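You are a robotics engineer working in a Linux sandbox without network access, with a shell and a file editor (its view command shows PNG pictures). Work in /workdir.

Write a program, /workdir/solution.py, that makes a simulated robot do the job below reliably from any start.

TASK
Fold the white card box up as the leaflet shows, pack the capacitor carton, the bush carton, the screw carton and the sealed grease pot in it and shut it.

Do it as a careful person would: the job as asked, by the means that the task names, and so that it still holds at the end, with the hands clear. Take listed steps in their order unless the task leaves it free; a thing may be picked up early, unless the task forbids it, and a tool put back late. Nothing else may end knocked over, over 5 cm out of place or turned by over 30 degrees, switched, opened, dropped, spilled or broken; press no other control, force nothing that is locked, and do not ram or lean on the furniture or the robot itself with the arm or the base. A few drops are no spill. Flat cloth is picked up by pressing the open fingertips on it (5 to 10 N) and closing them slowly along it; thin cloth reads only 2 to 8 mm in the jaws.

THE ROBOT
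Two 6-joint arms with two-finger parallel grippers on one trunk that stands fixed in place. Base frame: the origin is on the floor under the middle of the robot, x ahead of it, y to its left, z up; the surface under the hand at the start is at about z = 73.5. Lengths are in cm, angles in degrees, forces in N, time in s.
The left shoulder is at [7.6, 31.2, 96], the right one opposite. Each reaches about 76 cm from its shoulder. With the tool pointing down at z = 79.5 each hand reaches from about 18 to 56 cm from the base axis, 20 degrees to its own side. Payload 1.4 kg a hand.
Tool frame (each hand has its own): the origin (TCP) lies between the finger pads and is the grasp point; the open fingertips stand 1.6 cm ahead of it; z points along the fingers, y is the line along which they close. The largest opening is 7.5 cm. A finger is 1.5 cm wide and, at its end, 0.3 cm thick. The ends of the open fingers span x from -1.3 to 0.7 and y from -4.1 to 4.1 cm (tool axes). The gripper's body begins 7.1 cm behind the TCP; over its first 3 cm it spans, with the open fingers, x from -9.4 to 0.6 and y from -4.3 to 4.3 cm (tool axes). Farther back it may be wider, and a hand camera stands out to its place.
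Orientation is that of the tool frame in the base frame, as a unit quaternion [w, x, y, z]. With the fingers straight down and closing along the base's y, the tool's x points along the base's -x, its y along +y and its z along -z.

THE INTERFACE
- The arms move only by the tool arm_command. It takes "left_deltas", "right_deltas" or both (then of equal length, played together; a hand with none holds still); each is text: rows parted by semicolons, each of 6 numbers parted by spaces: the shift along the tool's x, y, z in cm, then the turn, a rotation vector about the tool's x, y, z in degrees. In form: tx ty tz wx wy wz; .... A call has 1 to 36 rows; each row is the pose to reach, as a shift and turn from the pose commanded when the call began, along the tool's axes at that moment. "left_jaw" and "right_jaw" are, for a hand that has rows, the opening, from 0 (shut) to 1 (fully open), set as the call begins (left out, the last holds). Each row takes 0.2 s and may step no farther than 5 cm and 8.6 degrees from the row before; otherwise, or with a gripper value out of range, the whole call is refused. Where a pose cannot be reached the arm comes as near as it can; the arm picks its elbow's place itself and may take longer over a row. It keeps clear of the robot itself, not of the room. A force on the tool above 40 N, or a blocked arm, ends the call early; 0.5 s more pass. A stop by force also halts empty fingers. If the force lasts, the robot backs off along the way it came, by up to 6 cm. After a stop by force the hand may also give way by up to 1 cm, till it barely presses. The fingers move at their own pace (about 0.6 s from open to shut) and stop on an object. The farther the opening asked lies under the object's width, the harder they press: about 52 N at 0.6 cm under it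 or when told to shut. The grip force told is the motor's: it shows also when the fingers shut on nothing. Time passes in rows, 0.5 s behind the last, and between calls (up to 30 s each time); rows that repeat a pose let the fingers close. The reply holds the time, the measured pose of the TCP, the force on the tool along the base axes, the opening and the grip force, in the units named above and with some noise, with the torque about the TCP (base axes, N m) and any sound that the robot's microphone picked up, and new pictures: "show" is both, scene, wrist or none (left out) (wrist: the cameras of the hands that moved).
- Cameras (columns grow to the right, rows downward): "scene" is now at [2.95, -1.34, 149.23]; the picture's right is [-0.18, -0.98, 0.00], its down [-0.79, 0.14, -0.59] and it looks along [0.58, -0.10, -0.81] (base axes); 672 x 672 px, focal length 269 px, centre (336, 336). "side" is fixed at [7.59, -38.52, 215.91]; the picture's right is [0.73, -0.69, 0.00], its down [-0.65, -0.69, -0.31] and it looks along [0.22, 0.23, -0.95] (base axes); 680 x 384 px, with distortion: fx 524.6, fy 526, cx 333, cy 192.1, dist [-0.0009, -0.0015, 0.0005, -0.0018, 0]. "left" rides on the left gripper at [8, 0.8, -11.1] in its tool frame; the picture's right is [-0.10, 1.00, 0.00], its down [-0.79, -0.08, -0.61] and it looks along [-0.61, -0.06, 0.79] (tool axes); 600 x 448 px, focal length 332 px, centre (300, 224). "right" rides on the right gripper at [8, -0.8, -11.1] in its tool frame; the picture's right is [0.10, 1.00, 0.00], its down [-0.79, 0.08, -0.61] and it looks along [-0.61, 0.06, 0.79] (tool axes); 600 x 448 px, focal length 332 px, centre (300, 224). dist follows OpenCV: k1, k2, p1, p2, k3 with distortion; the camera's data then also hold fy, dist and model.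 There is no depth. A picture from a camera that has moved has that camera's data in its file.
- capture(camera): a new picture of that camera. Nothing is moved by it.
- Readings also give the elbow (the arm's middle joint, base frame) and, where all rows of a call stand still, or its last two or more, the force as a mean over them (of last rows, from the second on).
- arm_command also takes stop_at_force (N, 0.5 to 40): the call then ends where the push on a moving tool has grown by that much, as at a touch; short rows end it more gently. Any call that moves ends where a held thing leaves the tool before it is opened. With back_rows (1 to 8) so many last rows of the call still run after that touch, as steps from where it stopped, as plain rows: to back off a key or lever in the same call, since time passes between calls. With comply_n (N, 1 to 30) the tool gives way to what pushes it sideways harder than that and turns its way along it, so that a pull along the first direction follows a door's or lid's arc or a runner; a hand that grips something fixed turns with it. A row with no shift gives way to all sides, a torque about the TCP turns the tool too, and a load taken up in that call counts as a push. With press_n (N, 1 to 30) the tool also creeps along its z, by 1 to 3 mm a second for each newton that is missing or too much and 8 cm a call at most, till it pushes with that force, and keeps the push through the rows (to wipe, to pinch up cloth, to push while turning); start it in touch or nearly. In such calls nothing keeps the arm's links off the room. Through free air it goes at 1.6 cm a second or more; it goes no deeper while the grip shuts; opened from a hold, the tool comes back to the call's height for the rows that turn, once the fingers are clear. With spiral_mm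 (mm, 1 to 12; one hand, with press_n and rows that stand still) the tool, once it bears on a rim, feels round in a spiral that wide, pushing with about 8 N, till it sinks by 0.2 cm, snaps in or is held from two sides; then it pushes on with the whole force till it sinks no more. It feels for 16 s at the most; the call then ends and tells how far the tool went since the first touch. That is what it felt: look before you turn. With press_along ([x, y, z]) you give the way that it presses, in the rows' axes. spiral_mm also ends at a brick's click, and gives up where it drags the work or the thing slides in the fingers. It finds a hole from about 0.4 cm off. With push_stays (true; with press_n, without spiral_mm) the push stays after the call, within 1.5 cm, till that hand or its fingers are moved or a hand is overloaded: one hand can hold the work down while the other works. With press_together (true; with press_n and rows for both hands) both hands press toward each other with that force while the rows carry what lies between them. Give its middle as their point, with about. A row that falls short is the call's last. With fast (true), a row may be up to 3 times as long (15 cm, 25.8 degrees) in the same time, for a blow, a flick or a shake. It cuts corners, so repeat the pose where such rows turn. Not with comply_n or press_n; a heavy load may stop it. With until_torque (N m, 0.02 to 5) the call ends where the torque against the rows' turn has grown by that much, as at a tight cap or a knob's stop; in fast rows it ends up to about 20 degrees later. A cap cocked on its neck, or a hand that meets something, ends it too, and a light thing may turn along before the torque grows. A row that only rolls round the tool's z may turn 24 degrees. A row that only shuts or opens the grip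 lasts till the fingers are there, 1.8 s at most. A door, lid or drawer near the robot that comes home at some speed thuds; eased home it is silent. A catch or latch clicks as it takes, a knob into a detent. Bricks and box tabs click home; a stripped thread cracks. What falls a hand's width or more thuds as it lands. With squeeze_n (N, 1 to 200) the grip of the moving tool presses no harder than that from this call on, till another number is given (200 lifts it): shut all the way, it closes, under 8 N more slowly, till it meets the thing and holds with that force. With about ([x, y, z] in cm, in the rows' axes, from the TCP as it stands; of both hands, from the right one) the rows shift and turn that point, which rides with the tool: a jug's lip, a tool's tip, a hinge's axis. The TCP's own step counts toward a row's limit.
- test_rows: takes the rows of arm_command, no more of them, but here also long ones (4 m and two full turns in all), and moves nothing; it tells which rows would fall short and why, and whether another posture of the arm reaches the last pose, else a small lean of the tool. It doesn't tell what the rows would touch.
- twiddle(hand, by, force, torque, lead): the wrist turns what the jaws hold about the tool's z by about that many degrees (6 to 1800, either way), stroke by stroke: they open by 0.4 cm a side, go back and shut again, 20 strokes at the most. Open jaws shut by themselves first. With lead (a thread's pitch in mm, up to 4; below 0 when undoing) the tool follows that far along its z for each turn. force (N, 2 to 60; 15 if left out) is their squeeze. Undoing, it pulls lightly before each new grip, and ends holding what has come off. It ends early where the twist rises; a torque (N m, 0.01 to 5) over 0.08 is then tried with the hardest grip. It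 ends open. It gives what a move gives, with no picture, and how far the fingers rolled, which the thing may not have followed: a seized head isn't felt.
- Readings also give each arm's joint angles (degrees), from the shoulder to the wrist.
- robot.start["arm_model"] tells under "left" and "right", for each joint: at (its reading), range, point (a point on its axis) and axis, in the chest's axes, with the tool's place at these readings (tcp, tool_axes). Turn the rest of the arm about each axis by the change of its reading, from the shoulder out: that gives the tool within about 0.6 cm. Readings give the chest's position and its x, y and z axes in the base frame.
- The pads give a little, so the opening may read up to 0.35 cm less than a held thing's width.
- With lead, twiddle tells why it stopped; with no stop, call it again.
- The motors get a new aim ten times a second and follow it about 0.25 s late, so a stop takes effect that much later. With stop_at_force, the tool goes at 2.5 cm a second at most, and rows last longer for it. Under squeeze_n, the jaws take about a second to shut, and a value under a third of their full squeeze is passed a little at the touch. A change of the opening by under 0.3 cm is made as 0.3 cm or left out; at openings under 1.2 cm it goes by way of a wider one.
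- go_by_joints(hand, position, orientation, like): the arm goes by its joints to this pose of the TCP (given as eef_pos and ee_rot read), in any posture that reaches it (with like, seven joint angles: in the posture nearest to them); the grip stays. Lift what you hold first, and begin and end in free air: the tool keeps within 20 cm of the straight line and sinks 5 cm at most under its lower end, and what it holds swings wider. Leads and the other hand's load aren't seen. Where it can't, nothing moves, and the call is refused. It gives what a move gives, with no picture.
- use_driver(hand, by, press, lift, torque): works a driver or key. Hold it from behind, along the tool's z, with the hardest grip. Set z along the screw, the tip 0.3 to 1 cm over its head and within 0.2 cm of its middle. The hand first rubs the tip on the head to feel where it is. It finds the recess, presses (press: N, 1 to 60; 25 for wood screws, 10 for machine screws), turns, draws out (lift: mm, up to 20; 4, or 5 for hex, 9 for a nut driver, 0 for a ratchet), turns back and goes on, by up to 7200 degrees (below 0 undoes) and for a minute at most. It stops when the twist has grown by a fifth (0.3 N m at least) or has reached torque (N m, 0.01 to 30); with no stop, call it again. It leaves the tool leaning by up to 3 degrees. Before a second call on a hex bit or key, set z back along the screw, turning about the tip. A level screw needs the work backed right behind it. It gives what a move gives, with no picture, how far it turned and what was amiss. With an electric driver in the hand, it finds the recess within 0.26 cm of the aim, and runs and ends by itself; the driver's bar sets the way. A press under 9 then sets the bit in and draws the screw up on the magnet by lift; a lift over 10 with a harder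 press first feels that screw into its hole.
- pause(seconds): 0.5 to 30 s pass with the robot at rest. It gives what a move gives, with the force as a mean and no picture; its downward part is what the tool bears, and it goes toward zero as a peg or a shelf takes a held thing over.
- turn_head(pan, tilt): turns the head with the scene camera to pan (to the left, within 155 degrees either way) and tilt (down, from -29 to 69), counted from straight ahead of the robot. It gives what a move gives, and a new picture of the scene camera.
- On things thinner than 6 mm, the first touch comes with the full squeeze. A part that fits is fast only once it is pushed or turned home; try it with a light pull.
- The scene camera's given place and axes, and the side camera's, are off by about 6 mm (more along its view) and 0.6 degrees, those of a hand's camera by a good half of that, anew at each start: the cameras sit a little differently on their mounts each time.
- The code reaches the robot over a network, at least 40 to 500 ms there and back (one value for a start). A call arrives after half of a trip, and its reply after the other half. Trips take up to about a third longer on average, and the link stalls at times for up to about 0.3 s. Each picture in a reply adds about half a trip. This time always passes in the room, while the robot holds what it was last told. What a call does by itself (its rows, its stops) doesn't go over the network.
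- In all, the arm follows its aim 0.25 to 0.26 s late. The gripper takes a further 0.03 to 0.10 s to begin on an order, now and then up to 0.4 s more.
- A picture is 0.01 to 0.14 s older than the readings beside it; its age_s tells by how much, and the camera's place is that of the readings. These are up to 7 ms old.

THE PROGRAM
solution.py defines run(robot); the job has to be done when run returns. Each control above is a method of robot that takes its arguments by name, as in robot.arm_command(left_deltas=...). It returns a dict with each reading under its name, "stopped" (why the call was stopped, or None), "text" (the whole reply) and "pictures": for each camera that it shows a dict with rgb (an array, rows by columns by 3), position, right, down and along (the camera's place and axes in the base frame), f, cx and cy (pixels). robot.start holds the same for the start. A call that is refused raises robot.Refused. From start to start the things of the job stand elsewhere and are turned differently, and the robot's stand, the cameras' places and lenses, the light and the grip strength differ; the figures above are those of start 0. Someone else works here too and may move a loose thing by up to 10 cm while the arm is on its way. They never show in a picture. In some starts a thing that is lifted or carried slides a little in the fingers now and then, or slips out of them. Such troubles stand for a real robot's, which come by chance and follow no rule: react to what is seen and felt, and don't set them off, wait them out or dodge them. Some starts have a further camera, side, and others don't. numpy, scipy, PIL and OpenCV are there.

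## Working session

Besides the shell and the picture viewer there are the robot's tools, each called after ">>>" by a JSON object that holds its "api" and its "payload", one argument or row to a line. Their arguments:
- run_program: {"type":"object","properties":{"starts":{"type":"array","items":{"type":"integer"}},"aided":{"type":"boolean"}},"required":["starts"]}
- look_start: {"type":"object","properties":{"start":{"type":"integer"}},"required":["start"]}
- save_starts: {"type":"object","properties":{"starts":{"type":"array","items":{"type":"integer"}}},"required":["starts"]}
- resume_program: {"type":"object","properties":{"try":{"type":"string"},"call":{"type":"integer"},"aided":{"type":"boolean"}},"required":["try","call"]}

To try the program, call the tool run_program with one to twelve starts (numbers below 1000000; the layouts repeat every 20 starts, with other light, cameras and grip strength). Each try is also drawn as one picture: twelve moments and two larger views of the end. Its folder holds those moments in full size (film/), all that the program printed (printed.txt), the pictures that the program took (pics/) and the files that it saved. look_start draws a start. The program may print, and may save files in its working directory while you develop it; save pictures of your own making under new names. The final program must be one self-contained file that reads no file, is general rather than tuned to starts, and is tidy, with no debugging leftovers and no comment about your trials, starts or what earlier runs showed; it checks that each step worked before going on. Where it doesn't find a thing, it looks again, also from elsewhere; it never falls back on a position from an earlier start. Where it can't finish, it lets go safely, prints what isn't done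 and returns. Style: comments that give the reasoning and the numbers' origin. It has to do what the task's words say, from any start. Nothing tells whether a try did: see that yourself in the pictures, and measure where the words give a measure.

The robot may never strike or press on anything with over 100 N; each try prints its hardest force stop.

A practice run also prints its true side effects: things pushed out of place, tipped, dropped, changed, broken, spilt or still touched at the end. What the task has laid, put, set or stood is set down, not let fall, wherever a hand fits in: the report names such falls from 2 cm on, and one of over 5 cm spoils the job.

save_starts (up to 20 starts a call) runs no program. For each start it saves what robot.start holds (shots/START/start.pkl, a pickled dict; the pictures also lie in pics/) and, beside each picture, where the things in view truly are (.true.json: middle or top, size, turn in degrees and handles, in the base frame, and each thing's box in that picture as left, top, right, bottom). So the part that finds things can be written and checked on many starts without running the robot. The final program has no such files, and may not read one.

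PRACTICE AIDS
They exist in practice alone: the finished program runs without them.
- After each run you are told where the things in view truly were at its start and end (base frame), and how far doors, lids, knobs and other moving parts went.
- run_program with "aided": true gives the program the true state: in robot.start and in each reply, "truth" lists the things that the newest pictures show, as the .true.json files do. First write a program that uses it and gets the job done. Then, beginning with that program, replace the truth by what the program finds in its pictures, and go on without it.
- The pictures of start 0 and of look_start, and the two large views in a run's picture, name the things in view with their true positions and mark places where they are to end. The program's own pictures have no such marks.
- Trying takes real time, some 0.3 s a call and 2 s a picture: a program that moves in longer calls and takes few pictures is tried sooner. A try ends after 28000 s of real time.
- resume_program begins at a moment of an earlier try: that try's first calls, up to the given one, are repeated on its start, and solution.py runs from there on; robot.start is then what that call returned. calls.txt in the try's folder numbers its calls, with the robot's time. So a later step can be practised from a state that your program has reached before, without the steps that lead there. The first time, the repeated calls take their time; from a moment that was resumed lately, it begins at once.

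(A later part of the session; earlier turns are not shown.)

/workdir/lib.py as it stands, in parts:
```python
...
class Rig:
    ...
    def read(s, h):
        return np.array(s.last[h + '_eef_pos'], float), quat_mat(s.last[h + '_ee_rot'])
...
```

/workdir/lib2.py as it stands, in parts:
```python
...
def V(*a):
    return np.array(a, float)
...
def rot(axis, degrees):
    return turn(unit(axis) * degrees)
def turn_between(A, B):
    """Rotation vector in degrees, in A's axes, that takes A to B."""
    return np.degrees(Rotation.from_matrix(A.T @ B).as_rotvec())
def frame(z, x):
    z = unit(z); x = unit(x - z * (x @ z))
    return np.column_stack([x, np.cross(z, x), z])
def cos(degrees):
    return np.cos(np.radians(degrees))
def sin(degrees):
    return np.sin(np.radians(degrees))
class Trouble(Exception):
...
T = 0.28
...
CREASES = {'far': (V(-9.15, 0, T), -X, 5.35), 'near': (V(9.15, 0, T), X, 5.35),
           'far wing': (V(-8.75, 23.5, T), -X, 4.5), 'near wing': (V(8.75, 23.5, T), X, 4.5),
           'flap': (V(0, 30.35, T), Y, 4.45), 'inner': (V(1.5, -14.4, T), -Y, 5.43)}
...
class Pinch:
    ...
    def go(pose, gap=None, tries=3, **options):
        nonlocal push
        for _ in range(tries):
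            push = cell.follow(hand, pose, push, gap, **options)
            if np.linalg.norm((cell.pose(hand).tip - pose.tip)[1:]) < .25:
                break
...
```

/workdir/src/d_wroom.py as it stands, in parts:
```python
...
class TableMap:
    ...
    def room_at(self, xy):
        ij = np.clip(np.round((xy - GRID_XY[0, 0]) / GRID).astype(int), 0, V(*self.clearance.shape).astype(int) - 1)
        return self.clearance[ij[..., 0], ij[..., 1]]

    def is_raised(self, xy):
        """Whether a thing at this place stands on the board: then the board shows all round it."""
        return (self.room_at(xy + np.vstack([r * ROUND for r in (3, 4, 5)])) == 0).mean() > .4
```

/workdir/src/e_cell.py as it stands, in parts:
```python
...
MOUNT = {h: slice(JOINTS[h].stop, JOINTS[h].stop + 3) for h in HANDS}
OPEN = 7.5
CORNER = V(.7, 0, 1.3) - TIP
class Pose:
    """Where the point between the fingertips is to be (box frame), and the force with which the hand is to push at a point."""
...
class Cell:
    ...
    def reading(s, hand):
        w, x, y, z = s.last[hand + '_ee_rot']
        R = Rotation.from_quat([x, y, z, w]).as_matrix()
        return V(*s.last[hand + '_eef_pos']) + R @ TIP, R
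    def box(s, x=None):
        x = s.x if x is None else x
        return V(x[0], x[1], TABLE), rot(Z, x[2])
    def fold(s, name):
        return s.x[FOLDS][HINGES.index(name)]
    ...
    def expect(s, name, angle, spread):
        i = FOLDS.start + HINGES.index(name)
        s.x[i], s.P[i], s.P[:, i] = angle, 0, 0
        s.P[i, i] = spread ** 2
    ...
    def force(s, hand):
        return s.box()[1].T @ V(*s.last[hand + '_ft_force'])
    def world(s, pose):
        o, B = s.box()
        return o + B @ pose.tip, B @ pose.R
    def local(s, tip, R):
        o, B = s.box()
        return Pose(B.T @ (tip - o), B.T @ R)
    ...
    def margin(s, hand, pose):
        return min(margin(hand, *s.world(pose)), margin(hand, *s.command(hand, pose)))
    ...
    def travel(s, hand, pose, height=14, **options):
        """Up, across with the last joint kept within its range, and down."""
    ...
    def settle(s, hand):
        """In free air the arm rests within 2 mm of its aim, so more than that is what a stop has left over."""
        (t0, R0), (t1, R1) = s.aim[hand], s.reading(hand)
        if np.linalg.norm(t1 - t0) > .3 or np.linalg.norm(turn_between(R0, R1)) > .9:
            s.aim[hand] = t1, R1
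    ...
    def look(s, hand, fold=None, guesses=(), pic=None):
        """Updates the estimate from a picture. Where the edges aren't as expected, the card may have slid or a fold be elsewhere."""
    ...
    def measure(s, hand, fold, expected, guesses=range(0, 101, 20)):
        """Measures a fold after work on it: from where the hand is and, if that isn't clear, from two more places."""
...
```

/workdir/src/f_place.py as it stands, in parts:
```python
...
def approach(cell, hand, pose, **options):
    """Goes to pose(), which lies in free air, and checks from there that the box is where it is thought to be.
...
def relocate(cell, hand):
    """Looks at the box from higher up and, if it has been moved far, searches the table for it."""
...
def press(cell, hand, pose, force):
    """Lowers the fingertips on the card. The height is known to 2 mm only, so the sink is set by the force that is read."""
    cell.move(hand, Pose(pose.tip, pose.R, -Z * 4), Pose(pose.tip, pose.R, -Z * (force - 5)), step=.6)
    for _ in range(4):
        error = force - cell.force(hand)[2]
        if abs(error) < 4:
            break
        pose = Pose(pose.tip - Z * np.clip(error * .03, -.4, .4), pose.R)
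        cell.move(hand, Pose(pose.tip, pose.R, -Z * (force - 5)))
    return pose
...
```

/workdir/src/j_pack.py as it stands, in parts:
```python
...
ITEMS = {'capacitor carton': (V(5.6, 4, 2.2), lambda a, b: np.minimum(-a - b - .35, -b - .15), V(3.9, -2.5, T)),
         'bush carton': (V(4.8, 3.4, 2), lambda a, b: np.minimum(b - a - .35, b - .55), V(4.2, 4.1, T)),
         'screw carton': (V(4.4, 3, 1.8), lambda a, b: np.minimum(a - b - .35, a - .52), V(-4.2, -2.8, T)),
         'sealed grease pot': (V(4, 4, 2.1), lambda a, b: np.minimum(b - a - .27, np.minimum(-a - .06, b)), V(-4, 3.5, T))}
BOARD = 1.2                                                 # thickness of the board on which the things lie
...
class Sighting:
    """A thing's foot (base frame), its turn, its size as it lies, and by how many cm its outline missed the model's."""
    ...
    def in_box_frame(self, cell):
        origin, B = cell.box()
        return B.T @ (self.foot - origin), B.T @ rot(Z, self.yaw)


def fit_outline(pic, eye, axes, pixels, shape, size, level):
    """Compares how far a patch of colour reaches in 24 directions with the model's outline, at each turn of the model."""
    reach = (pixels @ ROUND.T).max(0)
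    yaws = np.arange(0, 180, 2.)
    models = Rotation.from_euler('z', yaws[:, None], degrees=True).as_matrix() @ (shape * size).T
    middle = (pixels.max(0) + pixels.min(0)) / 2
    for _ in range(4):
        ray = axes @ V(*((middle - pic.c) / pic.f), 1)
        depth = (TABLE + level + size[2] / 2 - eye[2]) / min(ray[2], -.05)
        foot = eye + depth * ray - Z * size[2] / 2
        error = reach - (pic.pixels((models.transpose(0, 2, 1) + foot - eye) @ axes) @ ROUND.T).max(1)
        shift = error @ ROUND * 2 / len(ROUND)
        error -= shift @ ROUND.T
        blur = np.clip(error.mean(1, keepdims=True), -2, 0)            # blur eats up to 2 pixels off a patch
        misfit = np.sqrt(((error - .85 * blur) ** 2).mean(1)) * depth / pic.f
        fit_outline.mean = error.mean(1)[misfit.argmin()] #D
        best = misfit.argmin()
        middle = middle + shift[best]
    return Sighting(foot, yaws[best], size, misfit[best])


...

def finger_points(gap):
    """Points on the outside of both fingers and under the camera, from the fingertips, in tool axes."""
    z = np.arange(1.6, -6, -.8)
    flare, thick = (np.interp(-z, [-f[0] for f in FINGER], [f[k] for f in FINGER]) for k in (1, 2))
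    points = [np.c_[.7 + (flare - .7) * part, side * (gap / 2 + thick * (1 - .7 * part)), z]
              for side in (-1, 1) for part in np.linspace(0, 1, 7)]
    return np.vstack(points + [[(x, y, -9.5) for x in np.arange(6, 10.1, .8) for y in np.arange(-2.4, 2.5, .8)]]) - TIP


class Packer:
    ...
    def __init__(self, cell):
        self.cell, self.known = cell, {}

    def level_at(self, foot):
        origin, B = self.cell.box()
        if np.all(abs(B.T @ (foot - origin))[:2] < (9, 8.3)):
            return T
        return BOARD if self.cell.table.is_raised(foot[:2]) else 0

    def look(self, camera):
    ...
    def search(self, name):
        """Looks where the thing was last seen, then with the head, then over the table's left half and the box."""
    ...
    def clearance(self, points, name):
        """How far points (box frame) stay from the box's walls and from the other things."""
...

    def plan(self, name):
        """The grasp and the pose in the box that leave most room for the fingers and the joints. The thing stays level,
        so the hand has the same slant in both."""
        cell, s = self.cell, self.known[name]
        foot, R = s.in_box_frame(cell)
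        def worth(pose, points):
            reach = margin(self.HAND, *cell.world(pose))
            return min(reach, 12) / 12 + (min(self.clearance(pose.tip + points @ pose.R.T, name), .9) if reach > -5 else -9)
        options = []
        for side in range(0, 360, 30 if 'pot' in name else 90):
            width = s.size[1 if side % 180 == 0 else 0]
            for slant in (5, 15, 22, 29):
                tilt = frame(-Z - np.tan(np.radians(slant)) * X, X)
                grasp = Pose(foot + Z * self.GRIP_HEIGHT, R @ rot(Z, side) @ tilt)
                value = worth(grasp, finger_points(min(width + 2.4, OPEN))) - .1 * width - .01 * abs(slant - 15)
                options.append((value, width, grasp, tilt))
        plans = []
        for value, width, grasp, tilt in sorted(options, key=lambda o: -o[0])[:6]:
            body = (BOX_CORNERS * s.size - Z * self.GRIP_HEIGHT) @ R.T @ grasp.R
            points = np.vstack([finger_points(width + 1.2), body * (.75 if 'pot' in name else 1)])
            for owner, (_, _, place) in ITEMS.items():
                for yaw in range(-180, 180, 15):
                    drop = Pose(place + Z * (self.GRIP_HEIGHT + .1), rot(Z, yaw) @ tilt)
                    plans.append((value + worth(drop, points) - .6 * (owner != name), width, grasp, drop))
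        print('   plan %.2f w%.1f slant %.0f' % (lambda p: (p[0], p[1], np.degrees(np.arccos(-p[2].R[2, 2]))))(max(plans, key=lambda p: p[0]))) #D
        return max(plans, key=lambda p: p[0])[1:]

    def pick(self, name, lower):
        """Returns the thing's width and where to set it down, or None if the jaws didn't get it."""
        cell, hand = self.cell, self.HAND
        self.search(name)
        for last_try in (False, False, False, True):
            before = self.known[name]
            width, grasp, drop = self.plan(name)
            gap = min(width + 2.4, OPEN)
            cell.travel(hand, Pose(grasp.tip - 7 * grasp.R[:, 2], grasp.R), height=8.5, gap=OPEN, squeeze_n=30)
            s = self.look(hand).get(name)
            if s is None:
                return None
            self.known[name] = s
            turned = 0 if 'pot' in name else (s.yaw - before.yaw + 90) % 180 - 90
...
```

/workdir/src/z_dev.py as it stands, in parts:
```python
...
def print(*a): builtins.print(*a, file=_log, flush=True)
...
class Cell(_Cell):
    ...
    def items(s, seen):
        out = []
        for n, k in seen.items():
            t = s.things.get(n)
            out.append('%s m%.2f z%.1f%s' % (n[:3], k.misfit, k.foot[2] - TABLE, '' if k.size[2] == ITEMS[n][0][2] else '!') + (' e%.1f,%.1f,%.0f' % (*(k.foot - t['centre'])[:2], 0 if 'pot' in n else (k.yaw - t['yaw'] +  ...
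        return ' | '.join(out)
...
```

View /workdir/tmp/a.png

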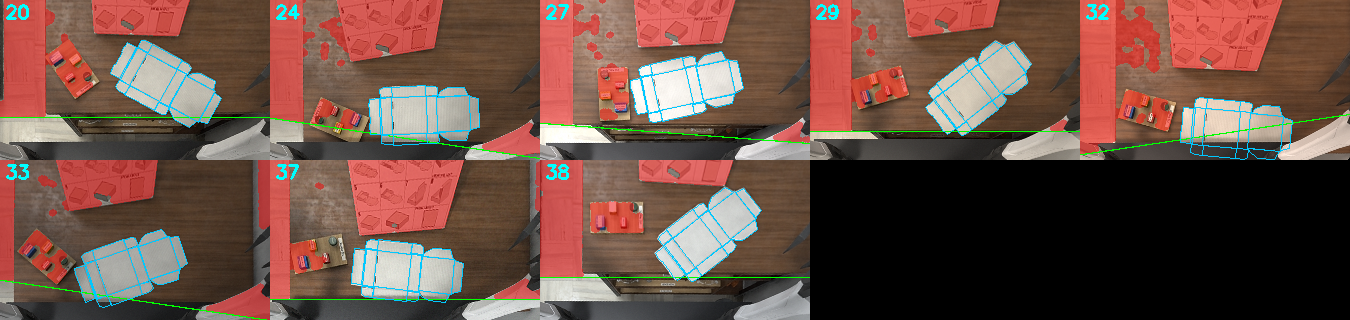

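```bash
cd /workdir && python3 - <<'E'
def sub(f, a, b, n=1):
    s = open(f).read(); assert a in s, (f, a); open(f, 'w').write(s.replace(a, b, n))
f = 'src/j_pack.py'
sub(f, """        blur = np.clip(error.mean(1, keepdims=True), -2, 0)            # blur eats up to 2 pixels off a patch
        misfit = np.sqrt(((error - .85 * blur) ** 2).mean(1)) * depth / pic.f
        fit_outline.mean = error.mean(1)[misfit.argmin()] #D""", """        blur = np.clip(error.mean(1, keepdims=True), -2.5, 0)          # blur eats up to 2.5 pixels off a patch
        misfit = np.sqrt(((error - .85 * blur) ** 2).mean(1)) * depth / pic.f""")
s = open('src/d_wroom.py').read(); open('src/d_wroom.py', 'w').write(s[:s.index('\n    def is_raised')])
sub(f, """        origin, B = self.cell.box()
        if np.all(abs(B.T @ (foot - origin))[:2] < (9, 8.3)):
            return T
        return BOARD if self.cell.table.is_raised(foot[:2]) else 0
""", """        \"\"\"What a thing stands on. Shaded parts of the board are missing from the map, so near it counts as on it.\"\"\"
        origin, B = self.cell.box()
        if np.all(abs(B.T @ (foot - origin))[:2] < (9, 8.3)):
            return T
        return BOARD if self.cell.table.room_at(foot[:2]) < 7 else 0
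""")
sub(f, "self.cell, self.known = cell, {}", "self.cell, self.known, self.missed = cell, {}, []")
s = open(f).read()
a = s.index('    def plan(self, name):')
s = s[:a] + '''    def plan(self, name):
        """The grasp and the pose in the box that leave most room for the fingers and the joints. The thing stays level,
        so the hand has the same slant in both."""
        cell, s = self.cell, self.known[name]
        foot, R = s.in_box_frame(cell)

        def worth(pose, points):
            reach = min(margin(self.HAND, *cell.world(Pose(pose.tip + height * Z, pose.R))) for height in (0, 7))
            room = self.clearance(pose.tip + points @ pose.R.T, name) if reach > -5 else -3
            return min(reach, 12) / 12 + min(room, .9, 4 * room)

        options = []
        for side in range(0, 360, 30 if 'pot' in name else 90):
            width = s.size[1 if side % 180 == 0 else 0]
            for slant in (5, 15, 22, 29):                   # the slant keeps the finger's flare above the walls
                tilt = frame(-Z - np.tan(np.radians(slant)) * X, X)
                grasp = Pose(foot + Z * self.GRIP_HEIGHT, R @ rot(Z, side) @ tilt)
                tried = sum(np.linalg.norm(turn_between(grasp.R, Q)) < 20 for Q in self.missed)
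                value = worth(grasp, finger_points(min(width + 2.4, OPEN))) - .1 * width - .01 * abs(slant - 15) - .8 * tried
                options.append((value, width, grasp, tilt))
        plans = []
        for value, width, grasp, tilt in sorted(options, key=lambda o: -o[0])[:6]:
            body = (waist(name) * s.size - Z * self.GRIP_HEIGHT) @ R.T @ grasp.R
            points = np.vstack([finger_points(width + 1.2), body])
            for owner, (_, _, place) in ITEMS.items():
                for yaw in range(-180, 180, 15):
                    drop = Pose(place + Z * (self.GRIP_HEIGHT + .1), rot(Z, yaw) @ tilt)
                    plans.append((value + worth(drop, points) - .6 * (owner != name), width, grasp, drop))
        print('   plan %.2f w%.1f slant %.0f' % (lambda p: (p[0], p[1], np.degrees(np.arccos(-p[2].R[2, 2]))))(max(plans, key=lambda p: p[0])), max(plans, key=lambda p: p[0])[3].tip[:2]) #D
        return max(plans, key=lambda p: p[0])[1:]

    def pick(self, name, lower):
        """Returns the grasp and where to set the thing down, or None if the jaws didn't get it."""
        cell, hand = self.cell, self.HAND
        self.search(name)
        for last_try in (False, False, False, True):        # till the look from just above bears the plan out
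            before = self.known[name]
            width, grasp, drop = self.plan(name)
            gap = min(width + 2.4, OPEN)
            cell.travel(hand, Pose(grasp.tip - 7 * grasp.R[:, 2], grasp.R), height=self.CARRY_HEIGHT, gap=OPEN, squeeze_n=30)
            s = self.look(hand).get(name)
            if s is None:
                return None
            self.known[name] = s
            turned = 0 if 'pot' in name else (s.yaw - before.yaw + 90) % 180 - 90
            same = np.linalg.norm(s.foot - before.foot) < 1.5 and abs(turned) < 12 and np.all(s.size == before.size)
            if last_try or same and s.misfit < .2:
                break
        tip = s.in_box_frame(cell)[0] + Z * self.GRIP_HEIGHT
        grasp = Pose(V(*tip[:2], max(tip[2] - lower, self.GRIP_HEIGHT)), rot(Z, turned) @ grasp.R)
        above = Pose(grasp.tip - 3.5 * grasp.R[:, 2], grasp.R)
        if cell.move(hand, above, above, gap=gap) and cell.move(hand, grasp, step=1.2):
            cell.move(hand, *[grasp] * 7, gap=0, squeeze_n=self.SQUEEZE)
        print(cell.n, 'grasp', name, width, cell.gap(hand), cell.last[hand + '_gripper_force'], cell.force(hand)) #D
        if abs(cell.gap(hand) + .15 - width) < .5:
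            return grasp, drop
        self.release()
        return None

    def release(self):
        cell, here = self.cell, self.cell.pose(self.HAND)
        cell.laden = None
        cell.move(self.HAND, *[here] * 4, gap=cell.gap(self.HAND) + 1.3, squeeze_n=30)
        cell.move(self.HAND, Pose(V(*here.tip[:2], max(here.tip[2], self.CARRY_HEIGHT)), here.R), step=2)
        cell.settle(self.HAND)

    def lower_to(self, pose):
        """Brings the held thing down gently. Tells whether it is still held and near enough to the ground to be let go."""
        cell, hand = self.cell, self.HAND
        if cell.move(hand, Pose(pose.tip + 1.2 * Z, pose.R), step=2, holding=True):
            cell.move(hand, pose, step=.6, holding=True)
        return cell.gap(hand) > 1.2 and cell.pose(hand).tip[2] < pose.tip[2] + 1.3

    def set_down(self, name, grasp, drop):
        """Carries the thing over the walls and lets go of it on the box's floor; failing that, back where it was."""
        cell, hand = self.cell, self.HAND
        cell.laden, source = hand, cell.world(grasp)
        try:
            approach(cell, hand, lambda: Pose(V(*drop.tip[:2], self.CARRY_HEIGHT), drop.R), height=self.CARRY_HEIGHT, holding=True)
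            down = self.lower_to(drop)
        except Trouble as trouble:
            print(cell.n, 'set_down:', trouble) #D
            down = False
        print(cell.n, 'drop', name, down, cell.gap(hand), cell.force(hand), cell.pose(hand).tip - drop.tip) #D
        if down:
            self.known[name] = Sighting(cell.world(Pose(V(*drop.tip[:2], T), drop.R))[0], 0, self.known[name].size, .2)
        elif cell.gap(hand) > 1.2:
            grasp = cell.local(*source)
            cell.travel(hand, Pose(grasp.tip + 4 * Z, grasp.R), height=self.CARRY_HEIGHT)
            self.lower_to(grasp)
        self.release()
        return down

    def is_packed(self, name):
        """Seen on the box's floor, out of the way of the flap and the wings."""
        self.search(name)
        s = self.known[name]
        foot, R = s.in_box_frame(self.cell)
        return np.all(abs((foot + waist(name) * s.size @ R.T)[:, :2] - (0, .6)) < (8.2, 7.6))

    def pack(self, name):
        """A thing that slipped out is picked up again wherever it lies. Every other try grips lower by the board's
        thickness, in case the thing lies beside the board."""
        self.missed = []
        for attempt in range(7):
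            held = self.pick(name, lower=BOARD * (len(self.missed) % 2))
            if held and self.set_down(name, *held) and self.is_packed(name):
                return
        raise Trouble('the %s could not be put into the box' % name)
'''
s = s.replace('''            return grasp, drop
        self.release()''', '''            return grasp, drop
        self.missed.append(grasp.R)
        self.release()''')
s = s.replace('''def finger_points(gap):''', '''def waist(name):
    """Points on and inside a thing's outline at half its height, for a size of 1."""
    square = np.array([(x, y, .5) for x in (-.5, 0, .5) for y in (-.5, 0, .5)])
    return square / np.c_[np.maximum(2 * np.hypot(*square.T[:2]), 1)[:, None] * (1, 1), np.ones(9)] if 'pot' in name else square


def finger_points(gap):''')
open(f, 'w').write(s)
E
cat > src/g_pinch.py <<'E'


# ---------------------------------------------------------------------------------------------------------------------
# Creasing a panel that lies on the table
# ---------------------------------------------------------------------------------------------------------------------

LEAN = 36                                                   # degrees: the most that the wrist can lean at every crease
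PRESS = 22                                                  # N on the inner fingertip: its friction holds the card in place


def spring_back(peak):
    """The angle at which a crease rests after it was bent to peak. It is elastic up to 15 degrees and keeps 60 % of the rest."""
    return max(0, .6 * (peak - 15))


class Pinch:
    """Folds a panel with one hand. The inner fingertip presses the card down beside the crease, and the outer finger
    pushes the panel's edge toward it, while the hand leans over and the jaws shut. As the jaws span only 7.5 cm,
    the panel is raised in several strokes, each with the inner finger farther from the crease."""

    def __init__(self, cell, hand, name):
        self.cell, self.hand, self.name = cell, hand, name
        self.crease, self.out, self.length = CREASES[name]
        self.axis = np.cross(self.out, Z)
        self.inside, self.sink = 2, 0                       # the inner finger's distance from the crease; the height's correction
        options = []
        for side in (1, -1):
            for slant in range(-20, 31, 5):                 # along the crease the hand is free to lean as the joints like it
                self.R = frame(-Z - side * np.tan(np.radians(slant)) * self.axis, side * self.axis)
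                room = min(cell.margin(hand, self.pose(lean, gap, PRESS)) for lean, gap in ((0, OPEN), (LEAN, 6), (LEAN, 2)))
                options.append((min(room, 20) - .3 * abs(slant - 10), self.R))
        self.R = max(options, key=lambda option: option[0])[1]
        print(cell.n, 'pinch', name, 'room %.0f' % max(o[0] for o in options)) #D

    def pose(self, lean, gap, press=0, height=0):
        """The hand's pose about the inner fingertip, which is 0.3 cm thick."""
        at = self.crease - self.out * (self.inside + .3) + Z * (height - self.sink * press / PRESS)
        Q = rot(self.axis, lean)
        return Pose(at + Q @ self.out * (gap / 2 + .3), Q @ self.R, -press * (Z + .25 * self.out), at)

    def move(self, *poses, **options):
        return self.cell.move(self.hand, *poses, **options)

    def share(self):
        """From the wrist's torque: 0 with all of the load on the inner finger, 1 with all of it on the outer one."""
        cell, hand = self.cell, self.hand
        torque = cell.box()[1].T @ V(*cell.last[hand + '_wrist_torque']) @ self.axis
        return .5 + 100 * torque / max(cell.force(hand)[2], 8) / cell.gap(hand)

    def shortfall(self):
        """On the way down the joints' friction adds about 5 N to the reading."""
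        return PRESS + 5 - self.cell.force(self.hand)[2]

    def press(self, gap):
        self.sink = 0
        self.move(*[self.pose(0, gap, 0, 1.5)] * 2, gap=gap)
        self.move(self.pose(0, gap, 5), self.pose(0, gap, PRESS), step=.6)
        for _ in range(4):
            if abs(self.shortfall()) < 3:
                break
            self.sink += np.clip(self.shortfall() * CM_PER_N, -.4, .4)
            self.move(self.pose(0, gap, PRESS))

    def release(self, lean, peak):
        """Lets the panel come back slowly, and ends where the camera sees its edge from the side."""
        way = [self.pose(lean, gap, 8) for gap in np.linspace(self.cell.gap(self.hand), OPEN, 4)]
        way += [self.pose(lean, OPEN, 0, 3.5), self.pose(0, OPEN, 0, 7)]
        if not 25 < spring_back(peak) < 60:
            way.append(Pose(self.crease - 8 * self.out + 7 * Z, self.R))
        self.move(*way, gap=OPEN)

    def first_stroke(self, squeeze):
        """A flat panel offers only its cut edge, T high. With both fingertips down, the outer one on the table, the jaws
        take hold of that edge, and leaning the hand lifts it."""
        self.inside = 1.0
        gap, level = min(self.inside + self.length + .7, OPEN), 0
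        self.press(gap)
        for _ in range(5):
            if self.share() > .35:
                break
            level -= .9
            self.move(self.pose(level, gap, PRESS))
        self.inside, gap = self.inside - .4, gap - .7       # both fingers slide in as the jaws shut
        self.move(*[self.pose(level, gap, PRESS)] * 4, gap=gap - 1.3, squeeze_n=squeeze)
        gap = self.cell.gap(self.hand)
        self.move(self.pose(level + LEAN / 2, gap - .1, PRESS), self.pose(level + LEAN + 2, gap - .4, PRESS), swing=5)
        self.release(LEAN, LEAN)
        return LEAN

    def path(self, angle, rise):
        """Lean and gap with the panel at that angle and its edge so far up the outer finger. Past 90 + LEAN degrees
        it is the outer fingertip that bears on the panel."""
        if angle >= 90 + LEAN:
            return LEAN, (self.inside * sin(angle) + T / 2 * (1 + cos(angle))) / sin(angle - LEAN)
        edge = V(self.inside + self.length * cos(angle) + T / 2 * sin(angle), self.length * sin(angle) - T / 2 * (1 + cos(angle)))
        reach = np.linalg.norm(edge)
        return np.degrees(np.arctan2(edge[1], edge[0]) - np.arcsin(min(1, rise / reach))), np.sqrt(max(reach ** 2 - rise ** 2, 0))

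    def stroke(self, goal):
        """Folds a raised panel as far toward the goal as the lean allows, and returns that angle."""
        start, length = self.cell.fold(self.name), self.length
        self.inside = min(OPEN - (.8 if start < 50 else 1.1) - length * cos(start), length + .5)
        rise = min(length * sin(start) - T, length - self.inside * sin(LEAN))
        end = start                                         # past 130 degrees the panel has to pass the inner finger
        while end < goal and self.path(end + 2, rise)[0] < LEAN + 1.5 and (end < 130 or self.inside > length - 1):
            end += 2
        lean, gap = self.path(start, rise)
        self.press(OPEN)
        self.move(*[self.pose(lean, gap, PRESS)] * 3, gap=gap - .5, squeeze_n=15)
        upright = min(end, 90 + LEAN)
        angles = np.r_[np.linspace(start, upright, int((upright - start) / 25) + 2), np.arange(end, 128, -8)[::-1]]
        for a, b in zip(angles, angles[1:]):
            way = [self.path(angle, rise) for angle in np.linspace(a, b, 4)[1:]]
            lean, gap = way[-1]
            if b > 128:
                self.sink += np.clip(self.shortfall() * .025, -.2, .25)
            slack, squeeze = (.5, 15) if b < 110 else (.3, 25)     # the jaws lead, so that the edge stays on the finger
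            if not self.move(*[self.pose(*step, PRESS) for step in way], gap=gap - slack, squeeze_n=squeeze):
                end = b
                break
        self.release(lean, end)
        return end


def pinch_up(cell, name, enough, goal, hand='right'):
    """Bends a panel toward the goal, stroke by stroke, till it is seen to rest at enough degrees."""
    pinch, squeeze = Pinch(cell, hand, name), 20
    for stroke in range(12):
        if cell.fold(name) >= enough:
            return
        if stroke == 0:
            approach(cell, hand, lambda: pinch.pose(0, OPEN, 0, 7), height=9, gap=OPEN)
        else:
            cell.travel(hand, pinch.pose(0, OPEN, 0, 7), height=7, gap=OPEN)
        angle = cell.fold(name)
        if angle < 7:
            peak, squeeze = pinch.first_stroke(squeeze), min(squeeze + 4, 28)
        else:
            peak = pinch.stroke(goal)
        if name == 'inner':                                 # the two creases beside it take up some of the bend
            peak -= 10
            cell.expect('top', 2, 2)
            cell.expect('front', 0, 1)
        if not cell.measure(hand, name, max(angle, spring_back(peak))):
            relocate(cell, hand)
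    raise Trouble('the %s panel does not stay up' % name)
E
sed -i 's/^OPEN = 7.5/OPEN = 7.5\nCM_PER_N = .03/' src/e_cell.py; sed -i 's/np.clip(error \* .03, -.4, .4)/np.clip(error * CM_PER_N, -.4, .4)/' src/f_place.py; grep -n "left the tool" src/*.py
```

```text
src/e_cell.py:92:                lost = re.search(r'row (\d+).*left the tool', reply['stopped'] or '')
src/e_cell.py:115:        if options.get('holding') and s.gap(hand) < 1.2 or 'left the tool' in (s.last['stopped'] or ''):
```

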